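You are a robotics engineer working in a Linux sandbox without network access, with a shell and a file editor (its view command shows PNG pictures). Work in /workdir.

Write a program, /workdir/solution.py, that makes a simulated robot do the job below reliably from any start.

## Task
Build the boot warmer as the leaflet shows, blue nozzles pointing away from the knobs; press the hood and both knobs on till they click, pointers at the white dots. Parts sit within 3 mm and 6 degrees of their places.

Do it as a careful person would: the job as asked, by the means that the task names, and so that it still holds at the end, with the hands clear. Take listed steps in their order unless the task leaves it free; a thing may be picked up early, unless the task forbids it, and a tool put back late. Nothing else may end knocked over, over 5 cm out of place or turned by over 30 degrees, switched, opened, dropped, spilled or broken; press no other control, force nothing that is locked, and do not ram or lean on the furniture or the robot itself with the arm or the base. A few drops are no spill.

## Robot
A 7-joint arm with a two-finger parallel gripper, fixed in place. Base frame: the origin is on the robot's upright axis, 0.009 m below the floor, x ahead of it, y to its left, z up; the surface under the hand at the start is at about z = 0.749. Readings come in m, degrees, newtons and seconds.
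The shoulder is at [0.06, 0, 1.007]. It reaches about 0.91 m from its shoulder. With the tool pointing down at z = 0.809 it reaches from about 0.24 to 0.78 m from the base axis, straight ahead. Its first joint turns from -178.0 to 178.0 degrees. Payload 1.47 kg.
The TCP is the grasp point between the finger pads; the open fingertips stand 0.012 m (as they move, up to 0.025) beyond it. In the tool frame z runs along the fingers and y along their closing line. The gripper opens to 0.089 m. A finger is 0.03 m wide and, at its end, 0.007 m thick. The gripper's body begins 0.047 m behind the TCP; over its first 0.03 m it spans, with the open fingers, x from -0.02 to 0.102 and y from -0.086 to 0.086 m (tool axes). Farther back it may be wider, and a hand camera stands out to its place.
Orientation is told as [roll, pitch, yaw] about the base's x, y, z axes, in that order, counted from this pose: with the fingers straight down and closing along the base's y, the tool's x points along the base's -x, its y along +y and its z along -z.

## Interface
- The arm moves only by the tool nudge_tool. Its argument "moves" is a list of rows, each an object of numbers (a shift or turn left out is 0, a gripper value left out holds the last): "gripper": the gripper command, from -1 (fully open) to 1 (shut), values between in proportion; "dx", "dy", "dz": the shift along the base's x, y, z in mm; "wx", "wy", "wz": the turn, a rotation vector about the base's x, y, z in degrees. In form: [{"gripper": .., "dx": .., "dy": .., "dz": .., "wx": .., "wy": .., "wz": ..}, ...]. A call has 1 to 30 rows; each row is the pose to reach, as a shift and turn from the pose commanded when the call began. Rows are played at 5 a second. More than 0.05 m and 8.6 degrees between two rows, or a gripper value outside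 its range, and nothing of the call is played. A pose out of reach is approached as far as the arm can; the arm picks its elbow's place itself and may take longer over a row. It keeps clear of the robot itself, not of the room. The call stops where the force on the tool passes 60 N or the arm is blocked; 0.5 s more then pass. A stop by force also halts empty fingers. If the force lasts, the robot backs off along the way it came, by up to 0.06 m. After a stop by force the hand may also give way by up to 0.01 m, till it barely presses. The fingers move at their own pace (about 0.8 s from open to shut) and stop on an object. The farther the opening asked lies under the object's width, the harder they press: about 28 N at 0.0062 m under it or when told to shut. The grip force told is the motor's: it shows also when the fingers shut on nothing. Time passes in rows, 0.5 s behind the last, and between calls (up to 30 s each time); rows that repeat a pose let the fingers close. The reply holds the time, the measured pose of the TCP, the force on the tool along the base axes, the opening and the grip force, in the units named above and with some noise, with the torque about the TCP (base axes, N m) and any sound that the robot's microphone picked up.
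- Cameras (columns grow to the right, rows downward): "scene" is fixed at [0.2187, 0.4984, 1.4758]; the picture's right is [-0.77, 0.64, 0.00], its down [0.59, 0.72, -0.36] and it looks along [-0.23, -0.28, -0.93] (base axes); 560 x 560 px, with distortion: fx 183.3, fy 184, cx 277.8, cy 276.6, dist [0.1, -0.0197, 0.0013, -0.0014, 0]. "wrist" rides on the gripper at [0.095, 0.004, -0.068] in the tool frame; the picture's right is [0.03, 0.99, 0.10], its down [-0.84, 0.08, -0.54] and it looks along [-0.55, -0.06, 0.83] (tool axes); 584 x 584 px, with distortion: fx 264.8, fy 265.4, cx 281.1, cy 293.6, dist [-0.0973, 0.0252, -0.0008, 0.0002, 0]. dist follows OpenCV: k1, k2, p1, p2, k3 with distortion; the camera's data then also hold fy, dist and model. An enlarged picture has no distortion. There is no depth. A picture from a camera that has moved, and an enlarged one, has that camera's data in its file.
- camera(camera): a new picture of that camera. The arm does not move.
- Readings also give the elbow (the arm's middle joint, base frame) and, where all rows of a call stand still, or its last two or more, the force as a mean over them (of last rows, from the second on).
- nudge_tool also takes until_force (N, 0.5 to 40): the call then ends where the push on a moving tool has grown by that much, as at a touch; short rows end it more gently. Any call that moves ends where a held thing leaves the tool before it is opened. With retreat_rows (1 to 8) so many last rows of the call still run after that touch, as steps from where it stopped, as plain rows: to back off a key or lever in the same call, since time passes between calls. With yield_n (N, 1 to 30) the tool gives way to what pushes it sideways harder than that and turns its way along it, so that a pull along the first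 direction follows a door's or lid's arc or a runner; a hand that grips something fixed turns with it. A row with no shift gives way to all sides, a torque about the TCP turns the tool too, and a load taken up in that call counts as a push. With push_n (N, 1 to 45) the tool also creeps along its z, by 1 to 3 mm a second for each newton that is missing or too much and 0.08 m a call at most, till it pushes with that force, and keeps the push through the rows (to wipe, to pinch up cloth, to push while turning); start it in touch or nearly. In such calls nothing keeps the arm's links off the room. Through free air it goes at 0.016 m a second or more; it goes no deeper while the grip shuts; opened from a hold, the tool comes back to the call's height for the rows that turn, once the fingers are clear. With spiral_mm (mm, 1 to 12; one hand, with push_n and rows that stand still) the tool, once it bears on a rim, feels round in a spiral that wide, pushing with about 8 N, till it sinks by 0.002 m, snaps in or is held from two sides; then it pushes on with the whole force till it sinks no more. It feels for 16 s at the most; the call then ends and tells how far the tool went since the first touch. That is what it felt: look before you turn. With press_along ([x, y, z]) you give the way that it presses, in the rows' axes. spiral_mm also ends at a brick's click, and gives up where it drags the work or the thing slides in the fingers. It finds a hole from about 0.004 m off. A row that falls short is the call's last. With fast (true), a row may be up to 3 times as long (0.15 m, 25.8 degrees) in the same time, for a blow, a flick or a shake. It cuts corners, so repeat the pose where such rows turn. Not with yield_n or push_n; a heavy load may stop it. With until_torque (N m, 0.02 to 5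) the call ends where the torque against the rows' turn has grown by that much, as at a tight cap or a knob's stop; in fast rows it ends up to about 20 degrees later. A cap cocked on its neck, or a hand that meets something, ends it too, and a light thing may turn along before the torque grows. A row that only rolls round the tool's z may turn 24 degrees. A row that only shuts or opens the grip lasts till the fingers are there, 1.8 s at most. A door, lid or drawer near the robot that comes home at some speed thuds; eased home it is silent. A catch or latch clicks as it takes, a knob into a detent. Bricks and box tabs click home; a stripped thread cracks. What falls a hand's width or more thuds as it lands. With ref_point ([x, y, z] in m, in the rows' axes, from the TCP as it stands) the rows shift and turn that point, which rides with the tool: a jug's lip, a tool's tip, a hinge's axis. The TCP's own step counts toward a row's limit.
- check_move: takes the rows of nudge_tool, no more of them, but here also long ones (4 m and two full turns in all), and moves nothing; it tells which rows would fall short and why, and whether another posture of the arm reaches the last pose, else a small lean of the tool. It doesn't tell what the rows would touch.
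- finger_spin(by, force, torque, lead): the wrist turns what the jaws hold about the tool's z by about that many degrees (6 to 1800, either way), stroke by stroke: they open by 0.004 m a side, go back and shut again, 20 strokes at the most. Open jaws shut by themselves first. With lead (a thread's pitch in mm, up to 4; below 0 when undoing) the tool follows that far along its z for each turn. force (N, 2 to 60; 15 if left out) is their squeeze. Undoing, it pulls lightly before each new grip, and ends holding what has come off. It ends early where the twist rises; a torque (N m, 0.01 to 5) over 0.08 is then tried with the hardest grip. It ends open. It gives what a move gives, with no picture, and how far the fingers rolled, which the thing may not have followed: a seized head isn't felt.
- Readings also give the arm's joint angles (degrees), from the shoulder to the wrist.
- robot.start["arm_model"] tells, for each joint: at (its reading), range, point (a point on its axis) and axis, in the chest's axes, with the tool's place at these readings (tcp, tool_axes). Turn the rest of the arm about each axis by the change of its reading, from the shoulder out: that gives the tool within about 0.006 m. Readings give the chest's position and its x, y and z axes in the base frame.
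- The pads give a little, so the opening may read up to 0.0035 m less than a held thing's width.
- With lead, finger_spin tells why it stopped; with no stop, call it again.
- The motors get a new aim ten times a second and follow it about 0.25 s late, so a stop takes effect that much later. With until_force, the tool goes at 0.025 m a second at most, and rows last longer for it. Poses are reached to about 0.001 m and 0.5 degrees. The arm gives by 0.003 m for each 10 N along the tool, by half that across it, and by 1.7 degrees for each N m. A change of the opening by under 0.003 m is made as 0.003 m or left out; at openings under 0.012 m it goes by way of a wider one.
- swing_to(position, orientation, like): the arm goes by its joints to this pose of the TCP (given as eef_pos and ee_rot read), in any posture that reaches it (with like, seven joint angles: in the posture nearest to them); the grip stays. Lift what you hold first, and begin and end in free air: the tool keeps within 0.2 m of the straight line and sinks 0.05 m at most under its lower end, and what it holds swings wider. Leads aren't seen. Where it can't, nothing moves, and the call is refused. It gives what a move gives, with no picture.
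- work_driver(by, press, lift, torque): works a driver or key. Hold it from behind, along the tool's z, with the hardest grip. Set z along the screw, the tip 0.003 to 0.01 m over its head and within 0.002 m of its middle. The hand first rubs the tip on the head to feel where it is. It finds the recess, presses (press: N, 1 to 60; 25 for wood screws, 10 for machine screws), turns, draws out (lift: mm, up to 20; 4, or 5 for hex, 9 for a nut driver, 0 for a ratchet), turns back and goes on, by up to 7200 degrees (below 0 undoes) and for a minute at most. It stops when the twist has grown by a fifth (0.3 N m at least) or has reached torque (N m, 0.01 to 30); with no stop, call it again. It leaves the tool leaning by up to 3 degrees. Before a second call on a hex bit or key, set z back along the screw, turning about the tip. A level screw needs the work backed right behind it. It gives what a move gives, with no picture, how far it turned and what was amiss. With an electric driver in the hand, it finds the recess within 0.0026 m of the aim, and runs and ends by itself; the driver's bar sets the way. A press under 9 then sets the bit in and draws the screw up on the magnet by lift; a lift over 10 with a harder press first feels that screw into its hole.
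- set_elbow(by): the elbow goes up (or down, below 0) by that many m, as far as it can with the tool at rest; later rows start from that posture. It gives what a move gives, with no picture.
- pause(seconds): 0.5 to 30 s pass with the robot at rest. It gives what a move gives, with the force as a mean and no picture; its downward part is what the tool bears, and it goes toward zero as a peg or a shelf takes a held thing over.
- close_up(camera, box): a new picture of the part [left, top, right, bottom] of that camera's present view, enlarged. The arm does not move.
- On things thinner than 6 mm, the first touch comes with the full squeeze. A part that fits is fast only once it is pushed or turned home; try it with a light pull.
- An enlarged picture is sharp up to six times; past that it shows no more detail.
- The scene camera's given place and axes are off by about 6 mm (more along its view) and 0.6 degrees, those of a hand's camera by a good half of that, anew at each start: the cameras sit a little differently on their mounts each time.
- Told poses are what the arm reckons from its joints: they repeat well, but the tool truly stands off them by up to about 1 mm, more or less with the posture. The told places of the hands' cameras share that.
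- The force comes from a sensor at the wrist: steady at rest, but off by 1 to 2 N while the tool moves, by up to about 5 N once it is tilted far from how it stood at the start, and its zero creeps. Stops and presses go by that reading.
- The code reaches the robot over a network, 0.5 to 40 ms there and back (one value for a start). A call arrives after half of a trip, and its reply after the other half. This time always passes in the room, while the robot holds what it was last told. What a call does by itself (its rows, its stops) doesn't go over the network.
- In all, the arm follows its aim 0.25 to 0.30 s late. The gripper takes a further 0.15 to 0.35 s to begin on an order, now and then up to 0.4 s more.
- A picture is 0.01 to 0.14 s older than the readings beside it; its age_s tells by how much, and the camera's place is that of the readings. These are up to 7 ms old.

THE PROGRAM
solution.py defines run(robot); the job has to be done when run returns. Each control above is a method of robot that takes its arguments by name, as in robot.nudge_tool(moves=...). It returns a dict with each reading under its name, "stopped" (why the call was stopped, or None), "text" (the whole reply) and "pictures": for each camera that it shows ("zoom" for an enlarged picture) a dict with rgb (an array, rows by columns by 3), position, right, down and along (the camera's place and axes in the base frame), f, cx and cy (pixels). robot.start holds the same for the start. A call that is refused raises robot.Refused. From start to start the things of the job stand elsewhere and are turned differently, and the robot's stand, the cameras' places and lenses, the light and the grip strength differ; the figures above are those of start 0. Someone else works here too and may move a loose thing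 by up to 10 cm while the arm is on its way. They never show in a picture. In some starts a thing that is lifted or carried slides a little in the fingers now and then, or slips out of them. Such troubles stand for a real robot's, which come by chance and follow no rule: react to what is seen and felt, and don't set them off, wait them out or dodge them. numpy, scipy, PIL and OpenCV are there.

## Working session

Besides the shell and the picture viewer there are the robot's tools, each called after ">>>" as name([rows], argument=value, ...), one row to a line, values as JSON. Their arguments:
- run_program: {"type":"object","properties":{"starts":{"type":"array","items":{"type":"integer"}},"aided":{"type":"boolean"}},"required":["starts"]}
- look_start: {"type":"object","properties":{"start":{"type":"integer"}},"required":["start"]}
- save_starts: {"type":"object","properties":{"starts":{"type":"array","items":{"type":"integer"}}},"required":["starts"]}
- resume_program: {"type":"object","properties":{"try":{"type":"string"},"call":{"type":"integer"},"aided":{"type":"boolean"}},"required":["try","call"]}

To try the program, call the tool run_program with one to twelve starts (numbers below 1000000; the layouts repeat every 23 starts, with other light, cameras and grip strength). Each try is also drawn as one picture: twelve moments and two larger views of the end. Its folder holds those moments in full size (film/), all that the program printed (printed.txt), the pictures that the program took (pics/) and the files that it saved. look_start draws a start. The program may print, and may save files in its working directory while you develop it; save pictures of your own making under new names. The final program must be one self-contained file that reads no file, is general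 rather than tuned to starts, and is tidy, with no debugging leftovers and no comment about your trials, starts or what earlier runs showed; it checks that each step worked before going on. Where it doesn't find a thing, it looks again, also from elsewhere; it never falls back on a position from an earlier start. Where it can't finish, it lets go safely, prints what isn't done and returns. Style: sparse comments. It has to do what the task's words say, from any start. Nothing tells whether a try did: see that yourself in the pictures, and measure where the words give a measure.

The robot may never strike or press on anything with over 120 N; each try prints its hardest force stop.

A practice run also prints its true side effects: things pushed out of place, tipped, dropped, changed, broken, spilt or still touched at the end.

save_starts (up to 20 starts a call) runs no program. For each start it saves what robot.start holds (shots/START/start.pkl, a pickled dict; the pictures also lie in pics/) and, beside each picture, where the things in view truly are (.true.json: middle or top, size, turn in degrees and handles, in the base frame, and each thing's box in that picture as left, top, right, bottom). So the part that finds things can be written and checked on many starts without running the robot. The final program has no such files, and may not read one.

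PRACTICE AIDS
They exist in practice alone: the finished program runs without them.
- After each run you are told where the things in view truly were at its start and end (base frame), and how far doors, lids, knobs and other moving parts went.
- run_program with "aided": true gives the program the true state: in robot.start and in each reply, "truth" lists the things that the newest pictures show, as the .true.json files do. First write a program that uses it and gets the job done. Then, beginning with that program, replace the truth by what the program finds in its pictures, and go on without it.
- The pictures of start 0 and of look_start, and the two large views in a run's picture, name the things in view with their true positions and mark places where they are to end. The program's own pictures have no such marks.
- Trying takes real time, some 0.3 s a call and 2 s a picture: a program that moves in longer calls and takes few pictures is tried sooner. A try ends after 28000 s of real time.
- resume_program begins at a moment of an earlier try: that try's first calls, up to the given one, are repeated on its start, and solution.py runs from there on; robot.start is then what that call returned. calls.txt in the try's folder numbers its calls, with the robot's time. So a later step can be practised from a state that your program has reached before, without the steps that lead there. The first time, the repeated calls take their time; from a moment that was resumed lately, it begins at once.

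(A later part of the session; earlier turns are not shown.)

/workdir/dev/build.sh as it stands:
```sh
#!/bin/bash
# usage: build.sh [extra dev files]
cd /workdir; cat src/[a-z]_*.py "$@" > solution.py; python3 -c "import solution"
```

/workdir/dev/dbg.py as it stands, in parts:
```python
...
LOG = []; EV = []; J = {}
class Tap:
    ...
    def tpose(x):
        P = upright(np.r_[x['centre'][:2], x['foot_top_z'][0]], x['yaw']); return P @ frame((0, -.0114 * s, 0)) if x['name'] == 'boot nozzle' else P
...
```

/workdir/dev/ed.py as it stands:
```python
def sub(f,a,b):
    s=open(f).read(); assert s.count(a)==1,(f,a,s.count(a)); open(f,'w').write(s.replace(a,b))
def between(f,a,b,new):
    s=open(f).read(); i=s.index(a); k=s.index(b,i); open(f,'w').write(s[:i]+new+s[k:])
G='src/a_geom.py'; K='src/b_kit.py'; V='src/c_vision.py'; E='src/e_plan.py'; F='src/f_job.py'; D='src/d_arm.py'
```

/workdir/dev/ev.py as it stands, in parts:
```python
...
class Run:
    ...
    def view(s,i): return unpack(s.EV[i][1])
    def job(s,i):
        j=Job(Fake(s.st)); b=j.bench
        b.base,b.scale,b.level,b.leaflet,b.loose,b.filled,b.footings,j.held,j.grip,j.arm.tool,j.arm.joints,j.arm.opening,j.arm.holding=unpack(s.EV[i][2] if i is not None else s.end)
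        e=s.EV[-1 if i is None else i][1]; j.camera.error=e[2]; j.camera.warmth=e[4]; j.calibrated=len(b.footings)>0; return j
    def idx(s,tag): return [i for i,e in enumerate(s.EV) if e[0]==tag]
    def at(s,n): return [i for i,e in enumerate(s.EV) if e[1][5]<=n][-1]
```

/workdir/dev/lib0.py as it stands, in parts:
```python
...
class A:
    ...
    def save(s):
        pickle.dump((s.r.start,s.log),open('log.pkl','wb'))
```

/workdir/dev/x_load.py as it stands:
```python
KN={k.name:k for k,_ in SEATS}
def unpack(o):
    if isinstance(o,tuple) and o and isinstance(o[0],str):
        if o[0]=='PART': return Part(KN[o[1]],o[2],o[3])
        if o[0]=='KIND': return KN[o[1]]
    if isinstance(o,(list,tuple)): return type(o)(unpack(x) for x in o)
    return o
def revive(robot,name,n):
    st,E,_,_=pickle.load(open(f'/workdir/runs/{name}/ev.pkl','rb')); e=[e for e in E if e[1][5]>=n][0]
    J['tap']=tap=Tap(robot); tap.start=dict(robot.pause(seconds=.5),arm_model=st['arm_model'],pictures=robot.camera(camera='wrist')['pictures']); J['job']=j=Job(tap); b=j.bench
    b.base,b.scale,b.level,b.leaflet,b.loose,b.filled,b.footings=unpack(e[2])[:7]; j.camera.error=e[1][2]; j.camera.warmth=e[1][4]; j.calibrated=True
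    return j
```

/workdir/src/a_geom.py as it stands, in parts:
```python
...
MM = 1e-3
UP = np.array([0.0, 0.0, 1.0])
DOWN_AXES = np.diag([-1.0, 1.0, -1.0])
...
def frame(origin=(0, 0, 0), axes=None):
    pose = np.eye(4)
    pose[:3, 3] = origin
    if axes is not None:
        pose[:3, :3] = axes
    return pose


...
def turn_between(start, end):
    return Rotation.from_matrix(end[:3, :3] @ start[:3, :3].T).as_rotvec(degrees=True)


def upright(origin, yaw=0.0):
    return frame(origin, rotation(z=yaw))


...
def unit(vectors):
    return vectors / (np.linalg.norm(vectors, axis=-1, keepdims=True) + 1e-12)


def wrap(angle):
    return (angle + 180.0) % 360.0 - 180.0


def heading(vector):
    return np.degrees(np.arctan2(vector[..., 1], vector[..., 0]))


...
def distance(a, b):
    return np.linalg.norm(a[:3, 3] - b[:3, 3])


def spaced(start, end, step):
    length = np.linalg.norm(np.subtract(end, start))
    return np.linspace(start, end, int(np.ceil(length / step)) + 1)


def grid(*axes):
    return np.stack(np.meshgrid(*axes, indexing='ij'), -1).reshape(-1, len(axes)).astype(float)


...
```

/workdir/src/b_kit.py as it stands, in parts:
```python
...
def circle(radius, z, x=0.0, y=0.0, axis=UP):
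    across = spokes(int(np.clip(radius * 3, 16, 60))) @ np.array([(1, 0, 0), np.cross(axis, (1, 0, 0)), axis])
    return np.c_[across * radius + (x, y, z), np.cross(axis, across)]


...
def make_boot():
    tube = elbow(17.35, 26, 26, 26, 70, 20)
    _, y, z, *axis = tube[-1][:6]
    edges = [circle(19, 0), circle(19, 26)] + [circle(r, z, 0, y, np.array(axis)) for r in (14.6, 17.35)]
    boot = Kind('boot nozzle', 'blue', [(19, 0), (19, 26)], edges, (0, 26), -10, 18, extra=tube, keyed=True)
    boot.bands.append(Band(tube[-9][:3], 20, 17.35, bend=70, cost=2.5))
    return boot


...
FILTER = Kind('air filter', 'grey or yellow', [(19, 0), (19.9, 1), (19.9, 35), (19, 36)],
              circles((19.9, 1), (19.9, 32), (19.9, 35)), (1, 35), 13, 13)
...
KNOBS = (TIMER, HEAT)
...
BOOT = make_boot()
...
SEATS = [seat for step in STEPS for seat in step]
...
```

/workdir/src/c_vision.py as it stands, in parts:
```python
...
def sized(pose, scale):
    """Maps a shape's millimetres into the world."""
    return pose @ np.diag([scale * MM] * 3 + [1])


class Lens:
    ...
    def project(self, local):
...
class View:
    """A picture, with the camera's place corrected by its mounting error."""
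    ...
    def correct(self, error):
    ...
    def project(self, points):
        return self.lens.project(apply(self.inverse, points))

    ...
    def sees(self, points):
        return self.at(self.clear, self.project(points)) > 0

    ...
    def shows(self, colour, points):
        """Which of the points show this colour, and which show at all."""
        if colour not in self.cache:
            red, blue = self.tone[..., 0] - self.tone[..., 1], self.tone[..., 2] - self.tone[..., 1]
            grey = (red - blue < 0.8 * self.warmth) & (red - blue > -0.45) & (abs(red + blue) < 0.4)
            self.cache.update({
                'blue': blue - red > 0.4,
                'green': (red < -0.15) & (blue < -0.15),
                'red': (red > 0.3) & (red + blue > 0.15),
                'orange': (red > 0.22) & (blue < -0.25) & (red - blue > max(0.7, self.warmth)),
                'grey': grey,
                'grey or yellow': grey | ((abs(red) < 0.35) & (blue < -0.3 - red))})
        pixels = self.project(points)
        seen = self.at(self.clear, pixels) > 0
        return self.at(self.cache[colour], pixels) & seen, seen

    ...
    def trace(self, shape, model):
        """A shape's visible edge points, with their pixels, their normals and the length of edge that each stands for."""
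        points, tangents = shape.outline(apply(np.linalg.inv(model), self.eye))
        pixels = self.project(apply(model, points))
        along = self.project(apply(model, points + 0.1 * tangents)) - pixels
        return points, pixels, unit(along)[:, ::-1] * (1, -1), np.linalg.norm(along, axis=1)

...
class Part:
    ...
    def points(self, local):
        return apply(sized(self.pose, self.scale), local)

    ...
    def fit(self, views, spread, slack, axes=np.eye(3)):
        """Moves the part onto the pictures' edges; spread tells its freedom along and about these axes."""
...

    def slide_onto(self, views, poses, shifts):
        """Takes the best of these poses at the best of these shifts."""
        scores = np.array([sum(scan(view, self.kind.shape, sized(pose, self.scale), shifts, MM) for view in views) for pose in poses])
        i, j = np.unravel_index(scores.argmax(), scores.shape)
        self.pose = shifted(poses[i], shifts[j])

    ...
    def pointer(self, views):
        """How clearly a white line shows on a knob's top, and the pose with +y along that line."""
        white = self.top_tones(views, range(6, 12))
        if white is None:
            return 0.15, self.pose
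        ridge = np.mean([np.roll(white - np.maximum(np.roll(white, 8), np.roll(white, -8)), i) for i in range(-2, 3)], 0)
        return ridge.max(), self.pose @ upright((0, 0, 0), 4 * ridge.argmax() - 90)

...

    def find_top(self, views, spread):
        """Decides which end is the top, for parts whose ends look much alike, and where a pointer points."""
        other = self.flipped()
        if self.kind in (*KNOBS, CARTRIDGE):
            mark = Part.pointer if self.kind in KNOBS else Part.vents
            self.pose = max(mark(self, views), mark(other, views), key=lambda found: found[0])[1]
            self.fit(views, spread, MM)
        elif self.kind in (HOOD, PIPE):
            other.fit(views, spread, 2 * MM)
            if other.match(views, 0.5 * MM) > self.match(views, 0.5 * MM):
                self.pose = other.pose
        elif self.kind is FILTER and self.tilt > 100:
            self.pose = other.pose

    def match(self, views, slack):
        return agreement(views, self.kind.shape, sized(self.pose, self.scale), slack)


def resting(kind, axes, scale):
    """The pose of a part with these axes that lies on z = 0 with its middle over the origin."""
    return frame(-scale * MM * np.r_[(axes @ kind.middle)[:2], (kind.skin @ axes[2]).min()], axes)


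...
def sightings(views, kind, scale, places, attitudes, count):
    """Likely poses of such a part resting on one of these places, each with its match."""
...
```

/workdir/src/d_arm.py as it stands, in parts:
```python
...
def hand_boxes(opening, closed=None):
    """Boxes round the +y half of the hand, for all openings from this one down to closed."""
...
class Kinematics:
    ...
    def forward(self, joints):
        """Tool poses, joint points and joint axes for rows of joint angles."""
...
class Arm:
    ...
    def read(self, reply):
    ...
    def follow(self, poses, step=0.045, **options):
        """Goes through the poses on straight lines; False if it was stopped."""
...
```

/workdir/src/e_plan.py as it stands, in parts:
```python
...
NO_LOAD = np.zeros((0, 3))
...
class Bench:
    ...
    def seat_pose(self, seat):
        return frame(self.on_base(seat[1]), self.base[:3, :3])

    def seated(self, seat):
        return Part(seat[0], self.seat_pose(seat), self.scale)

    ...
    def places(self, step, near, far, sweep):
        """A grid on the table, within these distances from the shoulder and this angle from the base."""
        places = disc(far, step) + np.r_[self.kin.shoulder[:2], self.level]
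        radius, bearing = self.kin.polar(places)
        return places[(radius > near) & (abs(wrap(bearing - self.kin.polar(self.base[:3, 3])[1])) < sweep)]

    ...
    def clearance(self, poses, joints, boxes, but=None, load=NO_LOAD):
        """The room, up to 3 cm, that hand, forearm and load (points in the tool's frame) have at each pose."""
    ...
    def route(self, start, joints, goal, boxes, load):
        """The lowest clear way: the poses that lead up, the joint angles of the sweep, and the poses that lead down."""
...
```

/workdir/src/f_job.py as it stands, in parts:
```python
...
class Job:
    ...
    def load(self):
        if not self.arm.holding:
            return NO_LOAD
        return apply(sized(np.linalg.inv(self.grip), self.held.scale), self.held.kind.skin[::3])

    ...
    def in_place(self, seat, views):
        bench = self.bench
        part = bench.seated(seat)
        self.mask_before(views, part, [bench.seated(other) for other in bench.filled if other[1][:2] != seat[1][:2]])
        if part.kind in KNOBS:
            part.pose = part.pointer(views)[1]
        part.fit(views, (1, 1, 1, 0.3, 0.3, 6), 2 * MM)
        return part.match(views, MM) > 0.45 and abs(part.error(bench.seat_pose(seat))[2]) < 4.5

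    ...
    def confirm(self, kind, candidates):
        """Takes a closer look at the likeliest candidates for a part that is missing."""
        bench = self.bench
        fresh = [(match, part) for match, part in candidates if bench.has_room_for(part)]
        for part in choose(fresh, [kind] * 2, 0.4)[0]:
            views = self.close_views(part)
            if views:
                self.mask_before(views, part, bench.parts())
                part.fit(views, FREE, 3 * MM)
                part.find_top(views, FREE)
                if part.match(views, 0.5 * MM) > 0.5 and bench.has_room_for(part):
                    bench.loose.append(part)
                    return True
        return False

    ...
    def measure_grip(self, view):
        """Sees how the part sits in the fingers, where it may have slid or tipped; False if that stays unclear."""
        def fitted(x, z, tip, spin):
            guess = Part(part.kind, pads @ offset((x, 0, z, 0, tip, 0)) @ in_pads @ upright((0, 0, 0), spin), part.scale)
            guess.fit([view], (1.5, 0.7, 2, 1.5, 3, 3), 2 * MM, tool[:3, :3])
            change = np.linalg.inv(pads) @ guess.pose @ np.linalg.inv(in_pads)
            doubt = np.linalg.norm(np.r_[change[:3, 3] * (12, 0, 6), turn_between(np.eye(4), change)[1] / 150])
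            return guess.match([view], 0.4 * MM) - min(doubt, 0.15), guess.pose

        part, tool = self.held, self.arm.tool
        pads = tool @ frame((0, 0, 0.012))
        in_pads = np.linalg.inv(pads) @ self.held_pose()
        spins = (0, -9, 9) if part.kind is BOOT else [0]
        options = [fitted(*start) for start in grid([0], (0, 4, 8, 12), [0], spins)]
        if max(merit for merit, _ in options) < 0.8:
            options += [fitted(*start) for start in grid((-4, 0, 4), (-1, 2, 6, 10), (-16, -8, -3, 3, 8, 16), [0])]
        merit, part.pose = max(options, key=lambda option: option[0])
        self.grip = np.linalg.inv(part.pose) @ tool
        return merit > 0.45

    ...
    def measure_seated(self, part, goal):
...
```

View /workdir/runs/022_start82/film.png

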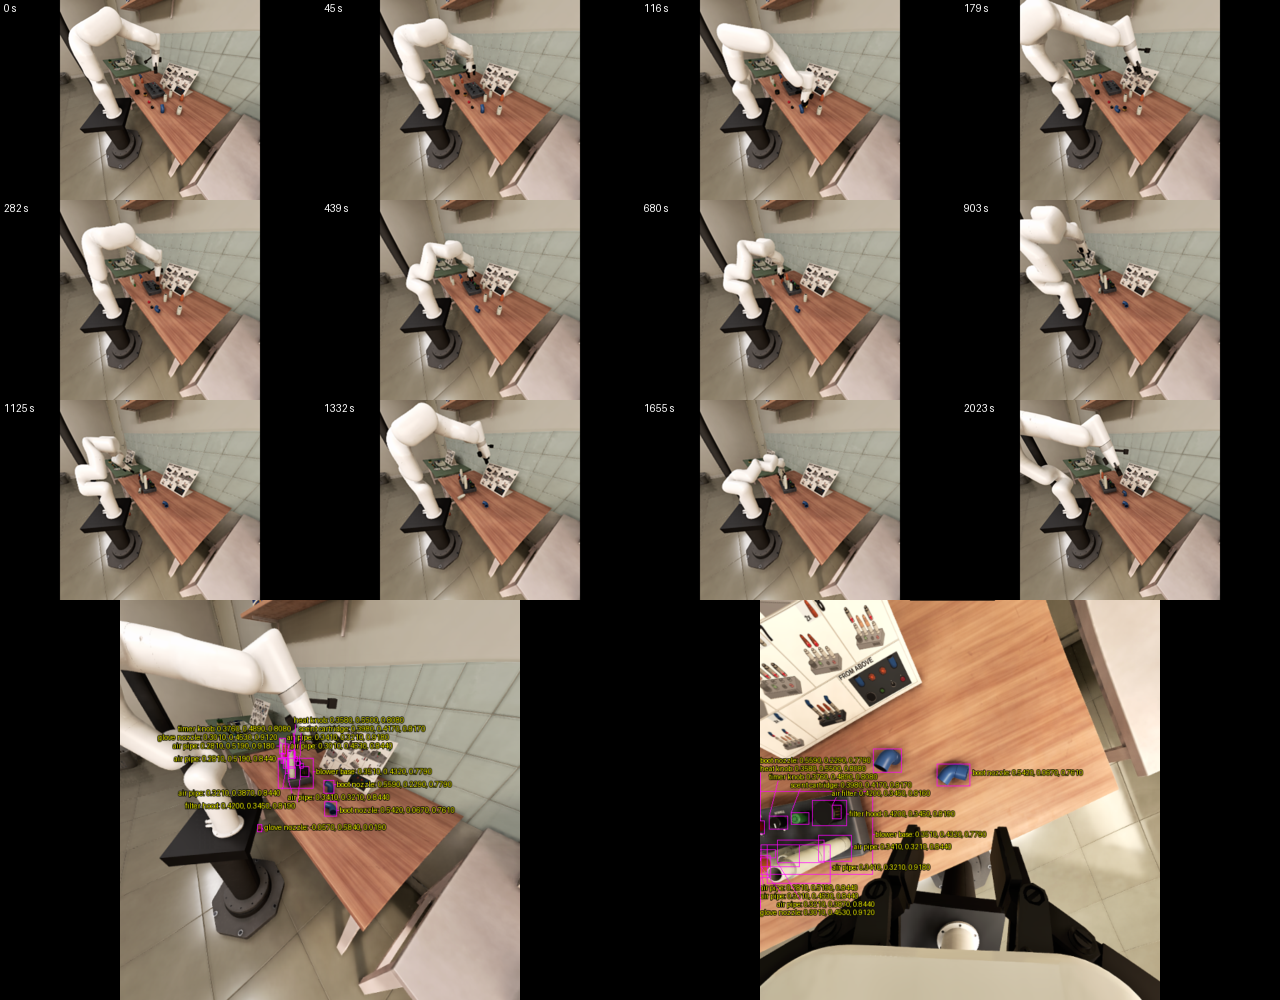

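```bash
cd /workdir && cat > /tmp/a.py <<'E'
exec(open('/workdir/dev/ev.py').read())
r=Run('022_start82')
L={n:(name,o,rep) for n,name,o,rep in r.LOG}
for n,name,o,rep in r.LOG:
    if 578<n<587: print(n,name,o,'t%.1f'%rep['time_s'],np.array(rep['eef_pos'])*1e3,rep['ee_rot'],rep['joint angles'],rep['stopped'])
print(L[583][2]['text'][-400:])
for i,e in enumerate(r.EV):
    n=e[1][5]
    if n<140 or 550<n<640:
        b=[x for x in e[3] if x['name']=='blower base']
        if b: print(n,b[0]['centre'][:2],b[0]['yaw'],end=' | ')
print()
j=r.job(r.at(587)); b=j.bench
def pose(rep): return frame(rep['eef_pos'], Rotation.from_euler('xyz', rep['ee_rot'], degrees=True).as_matrix() @ DOWN_AXES)
print(b.base[:3,3],heading(b.base[:3,0]))
up,sweep,down=b.route(pose(L[581][2]),np.array(L[581][2]['joint angles']),pose(L[585][2]),hand_boxes(.0485),NO_LOAD)
print(sweep[0],sweep[-1],[p[:3,3] for p in up+down])
print(b.clearance(j.kin.forward(sweep)[0],sweep,hand_boxes(.0485)).min())
real=spaced(np.array(L[582][2]['joint angles']),np.array(L[583][2]['joint angles']),2)
print(b.clearance(j.kin.forward(real)[0],real,hand_boxes(.0485)).min())
print(j.kin.forward(real)[0][::10,:3,3])
E
python3 /tmp/a.py
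```

```text
579 nudge_tool {'until_force': 4} t831.4 [521.8  12.9 771.3] [-0.3, 61.8, 49.2] [24.9, 58.5, -11.4, 74.1, -21.8, 101.5, 151.1] None
580 nudge_tool {} t832.5 [521.8  12.9 771.3] [-0.3, 61.8, 49.2] [24.9, 58.5, -11.4, 74.1, -21.8, 101.5, 151.1] None
581 nudge_tool {} t834.2 [556.   53.7 800.1] [-0.3, 61.8, 49.3] [26.0, 67.6, -11.8, 52.1, -20.5, 114.3, 147.4] None
582 nudge_tool {} t836.5 [555.9  53.4 922. ] [-0.3, 61.7, 49.3] [27.6, 58.2, -14.6, 50.1, -23.2, 124.3, 140.3] None
583 swing_to {} t841.2 [262.7 696.6 925.3] [-0.2, 20.1, -54.6] [66.4, 47.7, 4.7, 58.6, 14.8, 63.4, -61.7] None
584 nudge_tool {'until_force': 8} t845.3 [262.3 696.6 835.5] [0.1, 19.9, -54.5] [67.5, 51.9, 3.5, 65.8, 17.3, 52.2, -65.5] None
585 nudge_tool {} t846.3 [262.3 696.5 835.1] [0.1, 19.8, -54.5] [67.5, 51.9, 3.4, 65.8, 17.3, 52.2, -65.6] None
time_s: 841.2
eef_pos: [0.2627, 0.6966, 0.9253]
ee_rot: [-0.2, 20.1, -54.6]
force: [-0.1, -0.5, 0.0]
wrist_torque: [0.07, -0.03, -0.03]
opening: 0.0485
gripper_force: 0.0
joint angles: [66.4, 47.7, 4.7, 58.6, 14.8, 63.4, -61.7]
elbow: [0.157, 0.2329, 1.166]
chest position: [0.0, 0.0001, 1.0072]
chest axes: [[1.0, 0.0, 0.0], [0.0, 1.0, 0.0], [0.0, 0.0, 1.0]]
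heard: thud, thud, thud
6 [0.435, 0.326] 111.0 | 11 [0.435, 0.326] 111.0 | 16 [0.435, 0.326] 111.0 | 21 [0.435, 0.326] 111.0 | 26 [0.435, 0.326] 111.0 | 31 [0.435, 0.326] 111.0 | 36 [0.435, 0.326] 111.0 | 41 [0.435, 0.326] 111.0 | 46 [0.435, 0.326] 111.0 | 51 [0.435, 0.326] 111.0 | 56 [0.435, 0.326] 111.0 | 61 [0.435, 0.326] 111.0 | 67 [0.407, 0.387] 109.0 | 76 [0.407, 0.387] 109.0 | 77 [0.407, 0.387] 109.0 | 78 [0.407, 0.387] 109.0 | 90 [0.407, 0.387] 109.0 | 95 [0.407, 0.387] 109.0 | 100 [0.407, 0.387] 109.0 | 105 [0.407, 0.387] 109.0 | 110 [0.407, 0.387] 109.0 | 115 [0.407, 0.387] 109.0 | 120 [0.407, 0.387] 109.0 | 125 [0.407, 0.387] 109.0 | 130 [0.407, 0.387] 109.0 | 135 [0.407, 0.387] 109.0 | 551 [0.407, 0.387] 109.0 | 552 [0.407, 0.387] 109.0 | 561 [0.407, 0.387] 109.0 | 566 [0.407, 0.387] 109.0 | 577 [0.407, 0.387] 109.0 | 586 [0.351, 0.432] 107.0 | 594 [0.351, 0.432] 107.0 | 599 [0.351, 0.432] 107.0 | 604 [0.351, 0.432] 107.0 | 609 [0.351, 0.432] 107.0 | 614 [0.351, 0.432] 107.0 | 619 [0.351, 0.432] 107.0 | 624 [0.351, 0.432] 107.0 | 629 [0.351, 0.432] 107.0 | 634 [0.351, 0.432] 107.0 | 639 [0.351, 0.432] 107.0 | 
[0.41 0.39 0.74] 108.98546347363242
[ 21.19  57.79  -0.28  48.96 -31.81 127.18 144.94] [ 69.03  47.37   0.22  58.86  18.09  63.59 -62.96] [array([0.56, 0.05, 0.92]), array([0.26, 0.7 , 0.92])]
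0.01856875978410244
0.01388509850949049
[[0.56 0.05 0.92]
 [0.56 0.11 0.9 ]
 [0.56 0.17 0.89]
 [0.56 0.23 0.87]
 [0.54 0.3  0.86]
 [0.52 0.36 0.86]
 [0.5  0.43 0.86]
 [0.46 0.49 0.86]
 [0.42 0.55 0.87]
 [0.37 0.61 0.89]
 [0.32 0.65 0.9 ]
 [0.26 0.7  0.92]]
```

```bash
cd /workdir && cat > /tmp/a.py <<'E'
exec(open('/workdir/dev/ev.py').read())
r=Run('022_start82')
L={n:(name,o,rep) for n,name,o,rep in r.LOG}
for n,name,o,rep in r.LOG:
    if 59<n<67 or 78<n<88: print(n,name[:5],o,'t%.1f'%rep['time_s'],np.array(rep['eef_pos'])*1e3,rep['ee_rot'],np.round(rep['joint angles']),rep['stopped'],rep.get('heard'))
j=r.job(r.at(67)); b=j.bench
real=spaced(np.array(L[62][2]['joint angles']),np.array(L[63][2]['joint angles']),2)
P=j.kin.forward(real)[0]
print(np.c_[P[:,:3,3],b.clearance(P,real,hand_boxes(L[63][2]['opening']))][::8]*1e3)
# every move of the base in every aided run
for d in sorted(glob.glob('runs/0[12]*_start*')):
    try: st,EV,LOG,_=pickle.load(open(d+'/ev.pkl','rb'))
    except Exception: continue
    last=None
    for e in EV:
        try: b=[x for x in e[3] if x['name']=='blower base']
        except Exception: break
        if b:
            c=np.array(b[0]['centre'][:2])
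            if last is not None and np.linalg.norm(c-last)>.004: print(d,e[1][5],e[0],(c-last)*1e3,b[0]['yaw']-ly)
            last=c; ly=b[0]['yaw']
E
python3 /tmp/a.py
```

```text
60 nudge {} t64.3 [446.5 298.2 951.5] [-0.1, -4.9, 121.1] [ 45.   4.  -9. 115.   6.  61.  91.] None None
62 nudge {} t91.1 [446.2 297.8 951.7] [0.1, -5.0, 120.9] [ 45.   4.  -9. 115.   6.  61.  91.] None None
63 nudge {} t91.9 [446.2 297.8 951.7] [0.1, -5.0, 120.9] [ 45.   4.  -9. 115.   6.  61.  91.] None None
64 swing {} t94.2 [330.1 238.3 885.7] [-0.1, 0.0, -149.8] [ 44. -14.  -3. 146.  -1.  48.  12.] None None
65 nudge {'until_force': 8} t96.2 [330.3 238.7 848.7] [-0.1, 0.0, -149.9] [ 44. -10.  -2. 149.  -0.  41.  12.] None None
66 nudge {} t97.1 [330.4 238.8 848.9] [-0.1, 0.0, -149.9] [ 44. -10.  -2. 149.  -0.  41.  12.] None None
79 nudge {} t112.4 [510.2 244.9 885.1] [-0.2, -0.1, -39.1] [  34.   13.   -6.  114.    1.   52. -113.] None None
80 nudge {} t115.9 [525.3  -0.7 833.3] [-0.2, -0.2, -39.1] [  15.   11.  -15.  128.    4.   41. -144.] None None
81 nudge {'until_force': 8} t116.7 [523.9   0.8 829.3] [-0.2, -0.2, -39.0] [  15.   11.  -15.  129.    4.   41. -144.] None None
82 nudge {} t117.6 [524.2   0.7 829.7] [-0.2, -0.2, -39.0] [  15.   11.  -15.  129.    4.   41. -144.] None None
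83 nudge {'until_force': 4} t121.3 [524.4   1.  789.2] [-0.2, -0.2, -39.0] [  17.   17.  -16.  130.    8.   35. -146.] stopped in row 16: the force on the tool changed by as much as was asked; the commanded pose now lies on the row's line, as far along as the tool got None
84 nudge {} t122.5 [524.4   1.  789.2] [-0.2, -0.2, -39.0] [  17.   17.  -16.  130.    8.   35. -146.] None None
85 nudge {} t124.0 [523.8   0.2 849.7] [-0.1, -0.2, -39.0] [  17.    9.  -17.  128.    3.   44. -143.] None None
86 nudge {} t125.0 [523.7   0.8 885.4] [-0.1, -0.2, -39.0] [  17.    5.  -17.  126.    2.   50. -142.] None None
87 swing {} t128.5 [ 455.4  -62.1 1113.3] [0.1, 28.2, 171.1] [ -9. -37.   0. 136.  -0.  53.   0.] None None
[[446.09 297.83 951.77  30.  ]]
runs/022_start82 67 inspect [-28.  61.] -2.0
runs/022_start82 586 inspect [-56.  45.] -2.0
```

```bash
cd /workdir && grep -v '^ *$' runs/022_start82/printed.txt | head -14 | cut -c1-200; cat > /tmp/a.py <<'E'
exec(open('/workdir/dev/ev.py').read())
r=Run('022_start82')
seen=set()
for e in r.EV:
    n=e[1][5]
    for x in e[3]:
        k=(x['name'],tuple(np.round(np.array(x['centre'])*200).astype(int)))
        if k not in seen and (11<n<140 or 577<n<640): print(n,x['name'],x['centre'],x['yaw'])
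        seen.add(k)
ims=[r.view(r.at(n)).rgb for n in (599,609,619)]
cv2.imwrite('v/a.png',np.hstack(ims)[...,::-1])
E
python3 /tmp/a.py
```

```text
  let_go #0 None [0s]
  adopt_base #36 True base [434.89 325.47 741.77] yaw 111.1 s 0.9829 err [ 1.81  0.85  0.15 -0.37 -0.32  0.14] n7 [0s]
  adopt_base #61 True base [435.19 326.26 743.09] yaw 111.2 s 0.9853 err [ 1.57  0.24 -1.84 -0.38 -0.33  0.09] n12 [0s]
  adopt_base #61 True base [435.25 326.31 743.16] yaw 111.1 s 0.9855 err [ 1.54  0.53 -2.12 -0.32 -0.32  0.1 ] n12 [0s]
  choose fi0.83 ho0.86 sc0.80 ti0.70 he0.71 pi0.86 pi0.82 pi0.82 pi0.80 pi0.80 pi0.79 gl0.80 gl0.61 bo0.92 miss ['boot nozzle'] next 
  choose  miss ['boot nozzle', 'boot nozzle'] next 
  confirm #61 boot nozzle False False [0s]
  choose  miss ['boot nozzle', 'boot nozzle'] next 
  confirm #61 boot nozzle False False [0s]
  choose  miss ['boot nozzle', 'boot nozzle'] next 
  confirm #61 boot nozzle False False [0s]
  choose  miss ['boot nozzle', 'boot nozzle'] next 
  confirm #61 boot nozzle False False [0s]
  choose  miss ['boot nozzle', 'boot nozzle'] next 
67 blower base [0.407, 0.387, 0.779] 109.0
76 air filter [0.51, 0.244, 0.856] -162.0
90 boot nozzle [0.45, 0.004, 0.761] 169.0
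90 air filter [0.524, 0.001, 0.761] -161.0
90 timer knob [0.402, 0.038, 0.752] -66.0
586 blower base [0.351, 0.432, 0.779] 107.0
586 air pipe [0.281, 0.519, 0.844] 28.0
586 air pipe [0.29, 0.463, 0.851] 105.0
586 air pipe [0.341, 0.321, 0.918] -14.0
586 air pipe [0.262, 0.333, 0.762] 178.0
586 air pipe [0.281, 0.519, 0.918] 138.0
586 air pipe [0.341, 0.321, 0.844] 167.0
586 glove nozzle [-0.057, 0.584, 0.019] 18.0
586 glove nozzle [0.213, 0.72, 0.759] -22.0
586 boot nozzle [0.542, 0.067, 0.761] -134.0
586 air filter [0.42, 0.345, 0.816] -53.0
586 scent cartridge [0.398, 0.417, 0.817] -13.0
586 filter hood [0.42, 0.345, 0.819] -88.0
586 timer knob [0.376, 0.489, 0.808] 108.0
586 heat knob [0.358, 0.55, 0.808] 106.0
594 glove nozzle [0.213, 0.723, 0.759] -18.0
```

View /workdir/v/a.png

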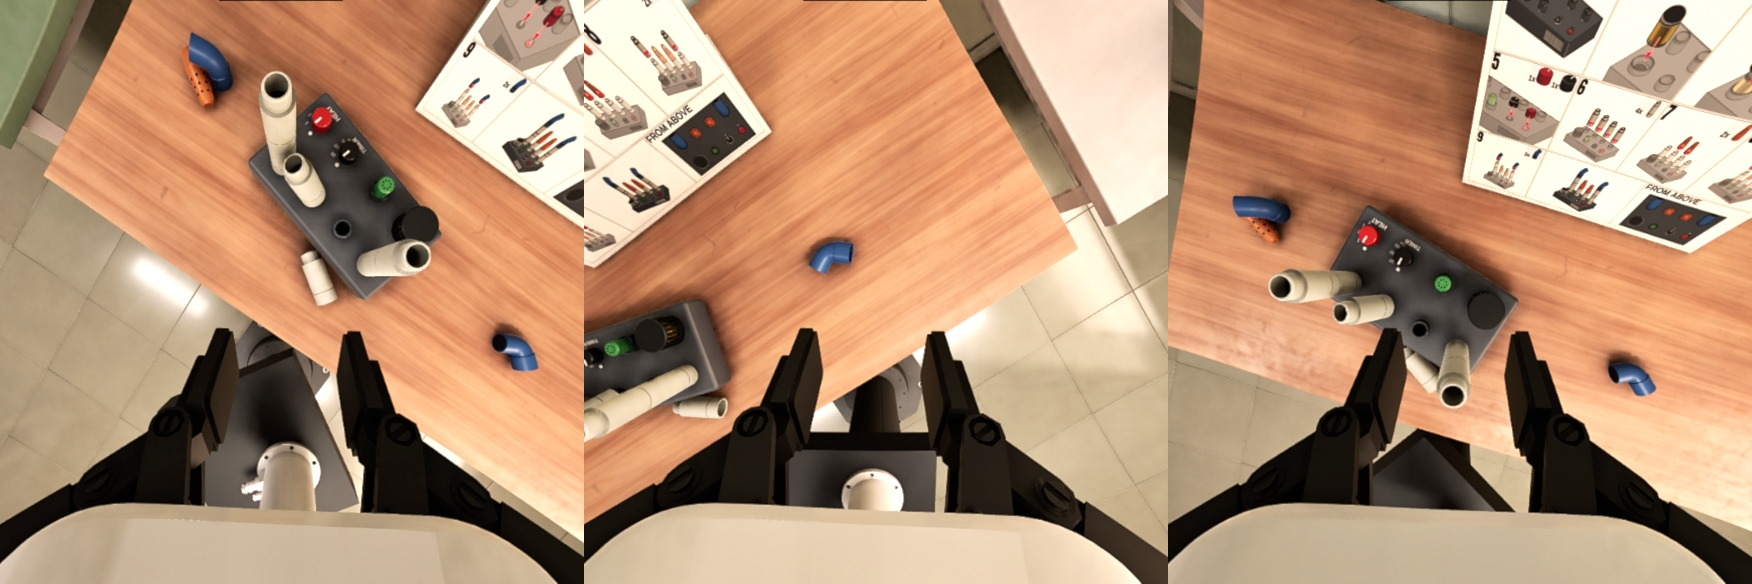

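```bash
cd /workdir && cat > dev/x_swing.py <<'E'


def run(robot):
    j = revive(robot, '022_start82', 582); a = j.arm; tap = J['tap']
    q1 = np.array([66.4, 47.7, 4.7, 58.6, 14.8, 63.4, -61.7])
    sweep = spaced(a.joints, q1, 2); P = j.kin.forward(sweep)[0]; room = j.bench.clearance(P, sweep, hand_boxes(a.opening))
    for i in range(3, len(P), 3):
        ok = a.follow([P[i]], 0.005, until_force=2)
        if not ok or room[i] < .029: print(i, ok, a.tool[:3, 3] * 1e3, a.force, 'room %.0f' % (room[i] * 1e3))
        if not ok: break
    r = robot.camera(camera='scene'); print([(x['name'], x['centre']) for x in r['truth'] if x['name'] in ('blower base', 'boot nozzle', 'glove nozzle')])
    v = View(r['pictures']['scene']); c = v.project(a.tool[:3, 3] + .04 * UP)
    cv2.imwrite('hit.png', robot.close_up(camera='scene', box=[int(c[0] - 55), int(c[1] - 55), int(c[0] + 55), int(c[1] + 55)])['pictures']['zoom']['rgb'][..., ::-1])
E
dev/build.sh dev/dbg.py dev/x_load.py dev/x_swing.py
```

```text
(no output)
```

>>> resume_program(try="022_start82", call=582, aided=true)

```text
start 82: the program ran to its end; ended at 892 s after 40 calls; force stops 0; side effects: none; picture: runs/023_start82/film.png
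truly, at the start (base frame, m): blower base middle [0.435, 0.326, 0.779], turned 111.0 degrees; air pipe middle [0.578, 0.386, 0.789], turned 163.0 degrees; air pipe middle [0.111, 0.607, 0.789], turned -64.0 degrees; air pipe middle [0.551, 0.13, 0.789], turned 89.0 degrees; air pipe middle [0.624, 0.2, 0.789], turned -138.0 degrees; air pipe middle [0.151, 0.513, 0.789], turned -74.0 degrees; air pipe middle [0.644, -0.049, 0.789], turned 52.0 degrees; glove nozzle middle [0.274, 0.566, 0.783], turned 176.0 degrees; boot nozzle middle [0.238, 0.727, 0.779], turned 51.0 degrees; glove nozzle middle [0.732, 0.129, 0.783], turned -161.0 degrees; boot nozzle middle [0.5, -0.01, 0.779], turned 2.0 degrees; air filter middle [0.33, 0.239, 0.761], turned 88.0 degrees; scent cartridge middle [0.177, 0.466, 0.762], turned -120.0 degrees; filter hood middle [0.231, 0.295, 0.764], turned 151.0 degrees; timer knob middle [0.407, 0.036, 0.752], turned -68.0 degrees; heat knob middle [0.375, 0.116, 0.752], turned -54.0 degrees
truly, at the end (base frame, m): blower base middle [0.407, 0.387, 0.779], turned 109.0 degrees; air pipe middle [0.334, 0.471, 0.844], turned 33.0 degrees; air pipe middle [0.357, 0.406, 0.844], turned 105.0 degrees; air pipe middle [0.402, 0.277, 0.918], turned -27.0 degrees; air pipe middle [0.38, 0.342, 0.844], turned 47.0 degrees; air pipe middle [0.334, 0.472, 0.918], turned 50.0 degrees; air pipe middle [0.402, 0.277, 0.844], turned 161.0 degrees; glove nozzle middle [0.38, 0.341, 0.912], turned 106.0 degrees; boot nozzle middle [0.238, 0.727, 0.779], turned 51.0 degrees; glove nozzle middle [0.356, 0.406, 0.912], turned -67.0 degrees; boot nozzle middle [0.542, 0.067, 0.761], turned -134.0 degrees; scent cartridge middle [0.455, 0.375, 0.817], turned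 -11.0 degrees; filter hood middle [0.48, 0.303, 0.819], turned -86.0 degrees; timer knob middle [0.431, 0.445, 0.808], turned 110.0 degrees; heat knob middle [0.41, 0.506, 0.808], turned 108.0 degrees
42 True [540.4 309.2 864.2] [ 0.1 -1.  -0.3] room 20
45 True [534.6 330.2 860.8] [ 0.1 -0.8 -0.2] room 15
48 True [528.5 348.9 861. ] [ 0.2 -0.8 -0.3] room 14
51 True [520.1 369.8 859.7] [-0.1 -0.9 -0.4] room 18
54 True [513.6 388.5 859.6] [-0.2 -0.6 -0.2] room 25
57 True [503.9 408.5 860.4] [-0.2 -0.5 -0.1] room 21
60 True [496.  427.4 860.4] [ 0.3 -0.6  0.2] room 17
63 True [485.1 447.2 861.4] [-0.3 -0.6 -0.5] room 16
66 True [474.7 466.6 862.2] [-0.2 -0.5 -0.3] room 18
69 True [463.5 484.6 863.9] [ 0.1 -0.8  0. ] room 23
72 True [452.4 503.6 867.1] [-0.1 -0.6  0.1] room 25
[('blower base', [0.407, 0.387, 0.779]), ('glove nozzle', [0.38, 0.341, 0.912]), ('boot nozzle', [0.238, 0.727, 0.779]), ('glove nozzle', [0.356, 0.406, 0.912]), ('boot nozzle', [0.542, 0.067, 0.761])]
```

```bash
cd /workdir && cat > dev/t_swing.py <<'E'
exec(open('/workdir/dev/ev.py').read())
R=[]
for d in sorted(glob.glob('runs/0[12]*_start*')):
    try: st,EV,LOG,_=pickle.load(open(d+'/ev.pkl','rb')); kin=Kinematics(st)
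    except Exception: continue
    for a,b in zip(LOG,LOG[1:]):
        if b[1]=='swing_to' and b[0]==a[0]+1:
            q0,q1=np.array(a[3]['joint angles']),np.array(b[3]['joint angles']); P=kin.forward(np.linspace(q0,q1,30))[0]; p=P[:,:3,3]
            u=unit(p[-1]-p[0]); off=np.linalg.norm(np.cross(p-p[0],u),axis=1).max()
            turn=sum(np.linalg.norm(turn_between(x,y)) for x,y in zip(P,P[1:]))
            R.append((b[3]['time_s']-a[3]['time_s'],min(p[0,2],p[-1,2])-p[:,2].min(),off,np.linalg.norm(np.diff(p,axis=0),axis=1).sum(),turn,*abs(q1-q0),int(d.split('start')[1]),b[0]))
R=np.array(R); np.save('/tmp/sw.npy',R); print(len(R))
im=np.full((500,1000,3),255,np.uint8)
for r in R:
    c=(0,0,255) if r[1]>.05 else (255,0,0) if r[2]>.2 else (0,160,0) if r[1]>.03 else (90,90,90)
    cv2.circle(im,(int(r[5:12].max()*3),int(500-r[0]*50)),2 if c[0]==90 else 4,c,-1)
cv2.imwrite('v/a.png',im)
E
python3 dev/t_swing.py
```

```text
2495
```

View /workdir/v/a.png

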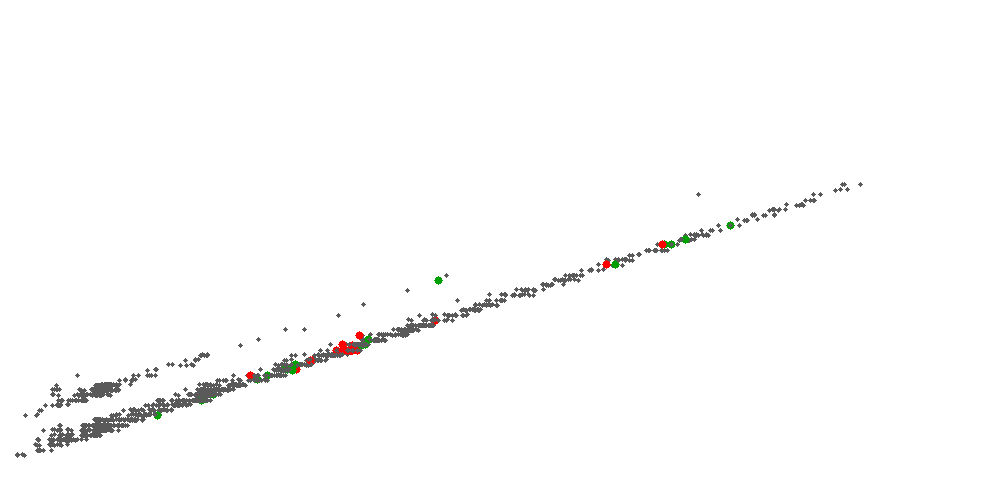

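```bash
cd /workdir && cat > /tmp/a.py <<'E'
exec(open('/workdir/dev/ev.py').read())
def crop(v,part,others=(),S=380):
    px=v.project(part.skin); c=(px.min(0)+px.max(0))/2; h=np.ptp(px,axis=0).max()*.65; z=S/2/h
    M=np.array([[z,0,S/2-z*c[0]],[0,z,S/2-z*c[1]]]); im=cv2.warpAffine(v.rgb,M,(S,S),flags=cv2.INTER_CUBIC)
    for p,col in zip([part,*others],((0,255,255),(255,255,0))):
        for u in v.trace(p.kind.shape,sized(p.pose,p.scale))[1]: cv2.circle(im,tuple(np.round(M@np.r_[u,1]).astype(int)),0,col,-1)
    return im
open('/tmp/crop.py','w').write(open('/tmp/a.py').read().split('\n',1)[1].split("open('/tmp/crop")[0])
r=Run('022_start82'); j=r.job(r.at(67)); b=j.bench
V=[r.view(i) for i in range(r.at(61)+1)]
for v in V: v.correct(j.camera.error); v.warmth=j.camera.warmth
x=[x for e in r.EV[:7] for x in e[3] if x['name']=='boot nozzle' and x['centre'][1]<.1][0]; p=Part(BOOT,tpose(x,b.scale),b.scale)
print([(round(v.sees(p.skin).mean(),2),[int(a.sum()) for a in v.shows('blue',p.points(BOOT.core))],[int(a) for a in v.shows('blue',p.middle)]) for v in V])
print(p.match(V,1.2*MM)); places=b.places(0.004,0.18,1.0,80)
print([(round(m,2),q.pose[:2,3]*1e3,round(heading(q.pose[:3,0]))) for m,q in sightings(V,BOOT,b.scale,places,[np.eye(3)],6)],p.pose[:2,3]*1e3,x['yaw'])
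ims=[crop(v,p) for v in V if v.sees(p.skin).mean()>.5][:4]
r=Run('022_start89'); j=r.job(None); b=j.bench; p=b.seated(SEATS[-2])
I=[r.at(577),r.at(583)]+[i for i in r.idx('views_from') if r.EV[i][1][5]>618][:3]
print([(r.EV[i][0],r.EV[i][1][5]) for i in I])
ims2=[crop(r.view(i),p) for i in I[1:]]
ims+=[ims[0]*0]*(4-len(ims))
cv2.imwrite('v/a.png',np.vstack([np.hstack(ims),np.hstack(ims2)])[...,::-1])
E
python3 /tmp/a.py
```

```text
[(np.float64(1.0), [9, 9], [0, 1]), (np.float64(1.0), [4, 9], [0, 1]), (np.float64(1.0), [8, 9], [1, 1]), (np.float64(0.0), [0, 0], [0, 0]), (np.float64(0.0), [0, 0], [0, 0]), (np.float64(0.57), [0, 6], [0, 1]), (np.float64(1.0), [3, 9], [0, 1]), (np.float64(0.0), [0, 0], [0, 0]), (np.float64(0.0), [0, 0], [0, 0]), (np.float64(1.0), [3, 9], [0, 1]), (np.float64(0.39), [2, 2], [0, 0]), (np.float64(0.0), [0, 0], [0, 0])]
0.8015430870276297
[(np.float64(0.92), array([245.95, 719.76]), 51), (np.float64(0.45), array([246.13, 719.75]), 126), (np.float64(0.43), array([246.09, 719.84]), -153), (np.float64(0.23), array([248.07, 714.98]), -23), (np.float64(0.23), array([229.71, 743.44]), -159), (np.float64(0.22), array([490.66, -16.33]), -65)] [500.39 -21.23] 2.0
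[('place', 577), ('measure_seated', 583), ('views_from', 623), ('views_from', 628), ('views_from', 633)]
```

View /workdir/v/a.png

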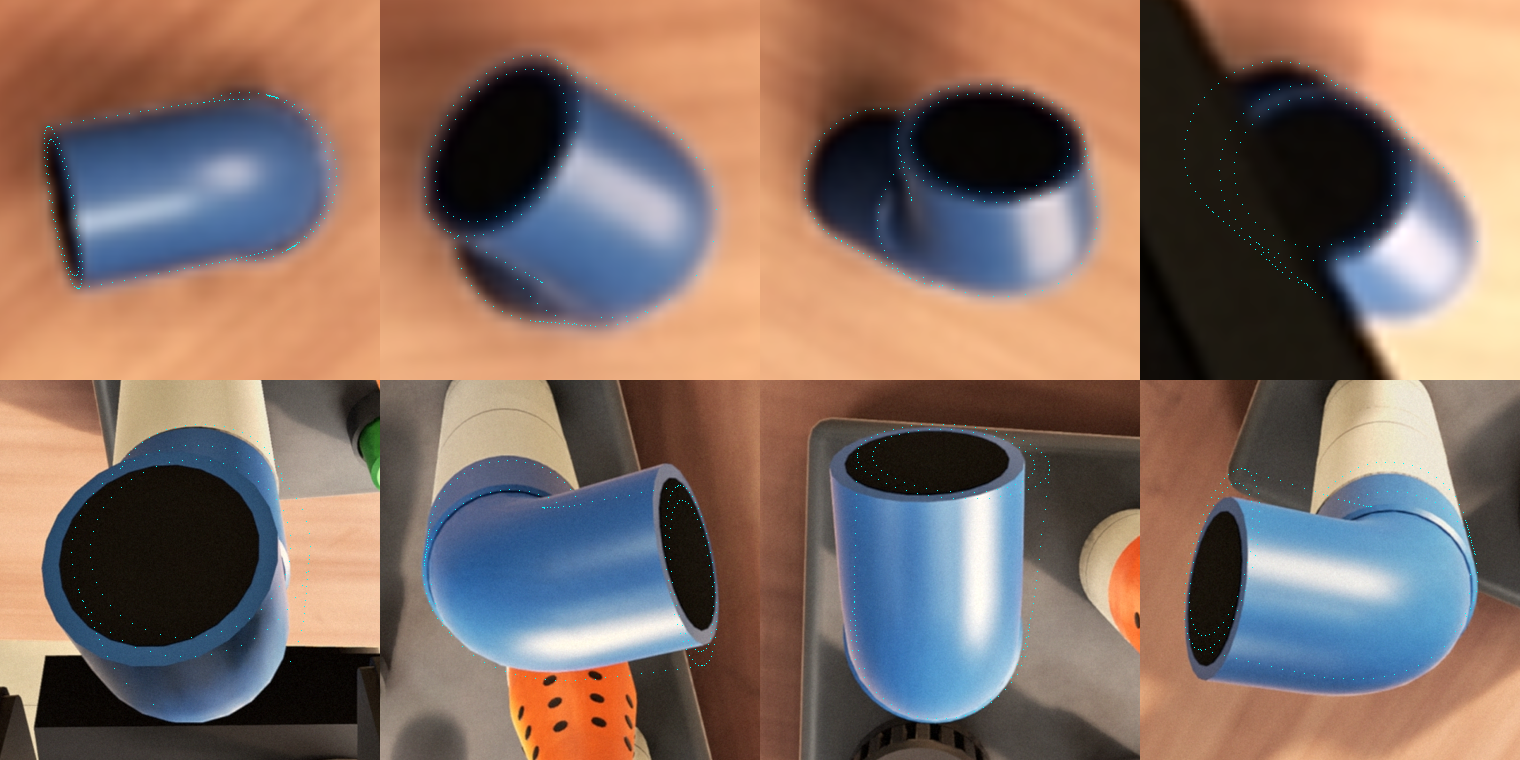

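```bash
cd /workdir && cat > /tmp/e.py <<'E'
exec(open('dev/ed.py').read())
sub(V,"""                'blue': blue - red > 0.4,
""","""                'blue or black': (blue - red > 0.4) | (self.image.max(2) < 40),
""")
sub(K,"'boot nozzle', 'blue',","'boot nozzle', 'blue or black',")
sub(V,'''    def slide_onto(self''','''    def fit_turned(self, views, spread, slack):
        """Like fit, for a part whose pointer or mouth may be turned another way than thought."""
        start = self.pointer(views)[1] if self.kind in KNOBS else self.pose
        guesses = [Part(self.kind, start @ upright((0, 0, 0), spin), self.scale) for spin in spins_to_try(self.kind)]
        for guess in guesses:
            guess.fit(views, spread, slack)
        self.pose = max(guesses, key=lambda guess: guess.match(views, 0.5 * MM)).pose

    def slide_onto(self''')
sub(V,'''def resting(kind''','''def spins_to_try(kind):
    return range(-12, 13, 3) if kind is BOOT else [0]


def resting(kind''')
sub(V,'''        elif self.kind is FILTER and self.tilt > 100:''','''        elif self.kind is BOOT:
            self.fit_turned(views, spread, 1.5 * MM)
        elif self.kind is FILTER and self.tilt > 100:''')
sub(V,'''    def find_top(self, views, spread):
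        """Decides which end is the top, for parts whose ends look much alike, and where a pointer points."""''','''    def orient(self, views, spread):
        """Decides which end is the top, for parts whose ends look much alike, and where a pointer or a mouth points."""''')
s=open(F).read().replace('find_top','orient'); open(F,'w').write(s)
sub(F,'''        if part.kind in KNOBS:
            part.pose = part.pointer(views)[1]
        part.fit(views, (1, 1, 1, 0.3, 0.3, 6), 2 * MM)''','''        part.fit_turned(views, (1, 1, 1, 0.3, 0.3, 6), 2 * MM)''')
sub(F,'''        if part.kind in KNOBS:
            part.pose = part.pointer(views)[1]
        part.fit(views, (0.3, 0.3, 2, 1, 1, 6), 1.5 * MM)''','''        part.fit_turned(views, (0.3, 0.3, 2, 1, 1, 6), 1.5 * MM)''')
sub(F,'''        spins = (0, -9, 9) if part.kind is BOOT else [0]
        options = [fitted(*start) for start in grid([0], (0, 4, 8, 12), [0], spins)]''','''        options = [fitted(*start) for start in grid([0], (0, 4, 8, 12), [0], spins_to_try(part.kind))]''')
E
python3 /tmp/e.py; sed -i 's/find_top/orient/' dev/t_*.py; cat > dev/t_boot.py <<'E'
exec(open('/workdir/dev/ev.py').read())
class Cam:
    def __init__(s,v,e): s.v=v; s.error=e
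    def look(s,*a): return s.v
out={'place':[],'measure_seated':[]}
for d in sorted(glob.glob('runs/01[5679]_start*')+glob.glob('runs/022_start*')):
    try: r=Run(d.split('/')[1])
    except Exception: continue
    for i,e in enumerate(r.EV):
        if e[0] in out and e[2][7] and e[2][7][1]=='boot nozzle' and e[1][1].get('dist') is None:
            j=r.job(i); v=r.view(i); p=j.held; j.camera=Cam(v,j.camera.error)
            T=[x for x in e[3] if x['name']=='boot nozzle' and np.linalg.norm(x['centre']-p.middle)<.03]
            if not T: continue
            was=wrap(heading(p.pose[:3,0])-T[0]['yaw'])
            try:
                if e[0]=='place': j.measure_grip(v)
                else: j.measure_seated(p,min((j.bench.seat_pose(s) for s in SEATS[-2:]),key=lambda g:distance(g,p.pose)))
            except Trouble: continue
            err=wrap(heading(p.pose[:3,0])-T[0]['yaw']); m=p.match([v],.5*MM); out[e[0]].append((was,err,m))
            if abs(err)>1.6 or m<.75: print(d,e[0],e[1][5],'was %.1f err %.1f m%.2f tilt %.1f'%(was,err,m,p.tilt))
for k,a in out.items(): a=np.array(a); print(k,len(a),abs(a).max(0),a.std(0),a[:,2].min())
E
python3 dev/t_boot.py; python3 dev/t_find.py 022_start82:0 2>&1 | tail -5 | cut -c1-250
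```

```text
runs/016_start65 place 1319 was -4.6 err -0.6 m0.73 tilt 4.3
runs/016_start65 measure_seated 1329 was -14.2 err -5.7 m0.67 tilt 0.3
runs/017_start68 place 499 was 0.2 err -0.8 m0.74 tilt 0.7
runs/019_start74 place 698 was 2.4 err 2.3 m0.86 tilt 10.5
runs/019_start74 measure_seated 714 was 1.4 err -2.3 m0.81 tilt 0.2
runs/022_start84 measure_seated 521 was -0.7 err -1.9 m0.91 tilt 0.4
runs/022_start86 place 778 was -4.9 err -5.9 m0.85 tilt 5.1
runs/022_start86 measure_seated 788 was -14.7 err -2.8 m0.89 tilt 0.1
runs/022_start86 measure_seated 801 was -2.0 err -2.2 m0.88 tilt 0.3
runs/022_start89 measure_seated 583 was -4.8 err 1.8 m0.64 tilt 2.7
place 54 [7.65 5.93 0.93] [1.96 1.07 0.04] 0.7302618290507906
measure_seated 53 [14.71  5.71  0.94] [3.04 1.16 0.06] 0.635252400955368
022_start82 0 n 12 missing 0 false [] 17s
```

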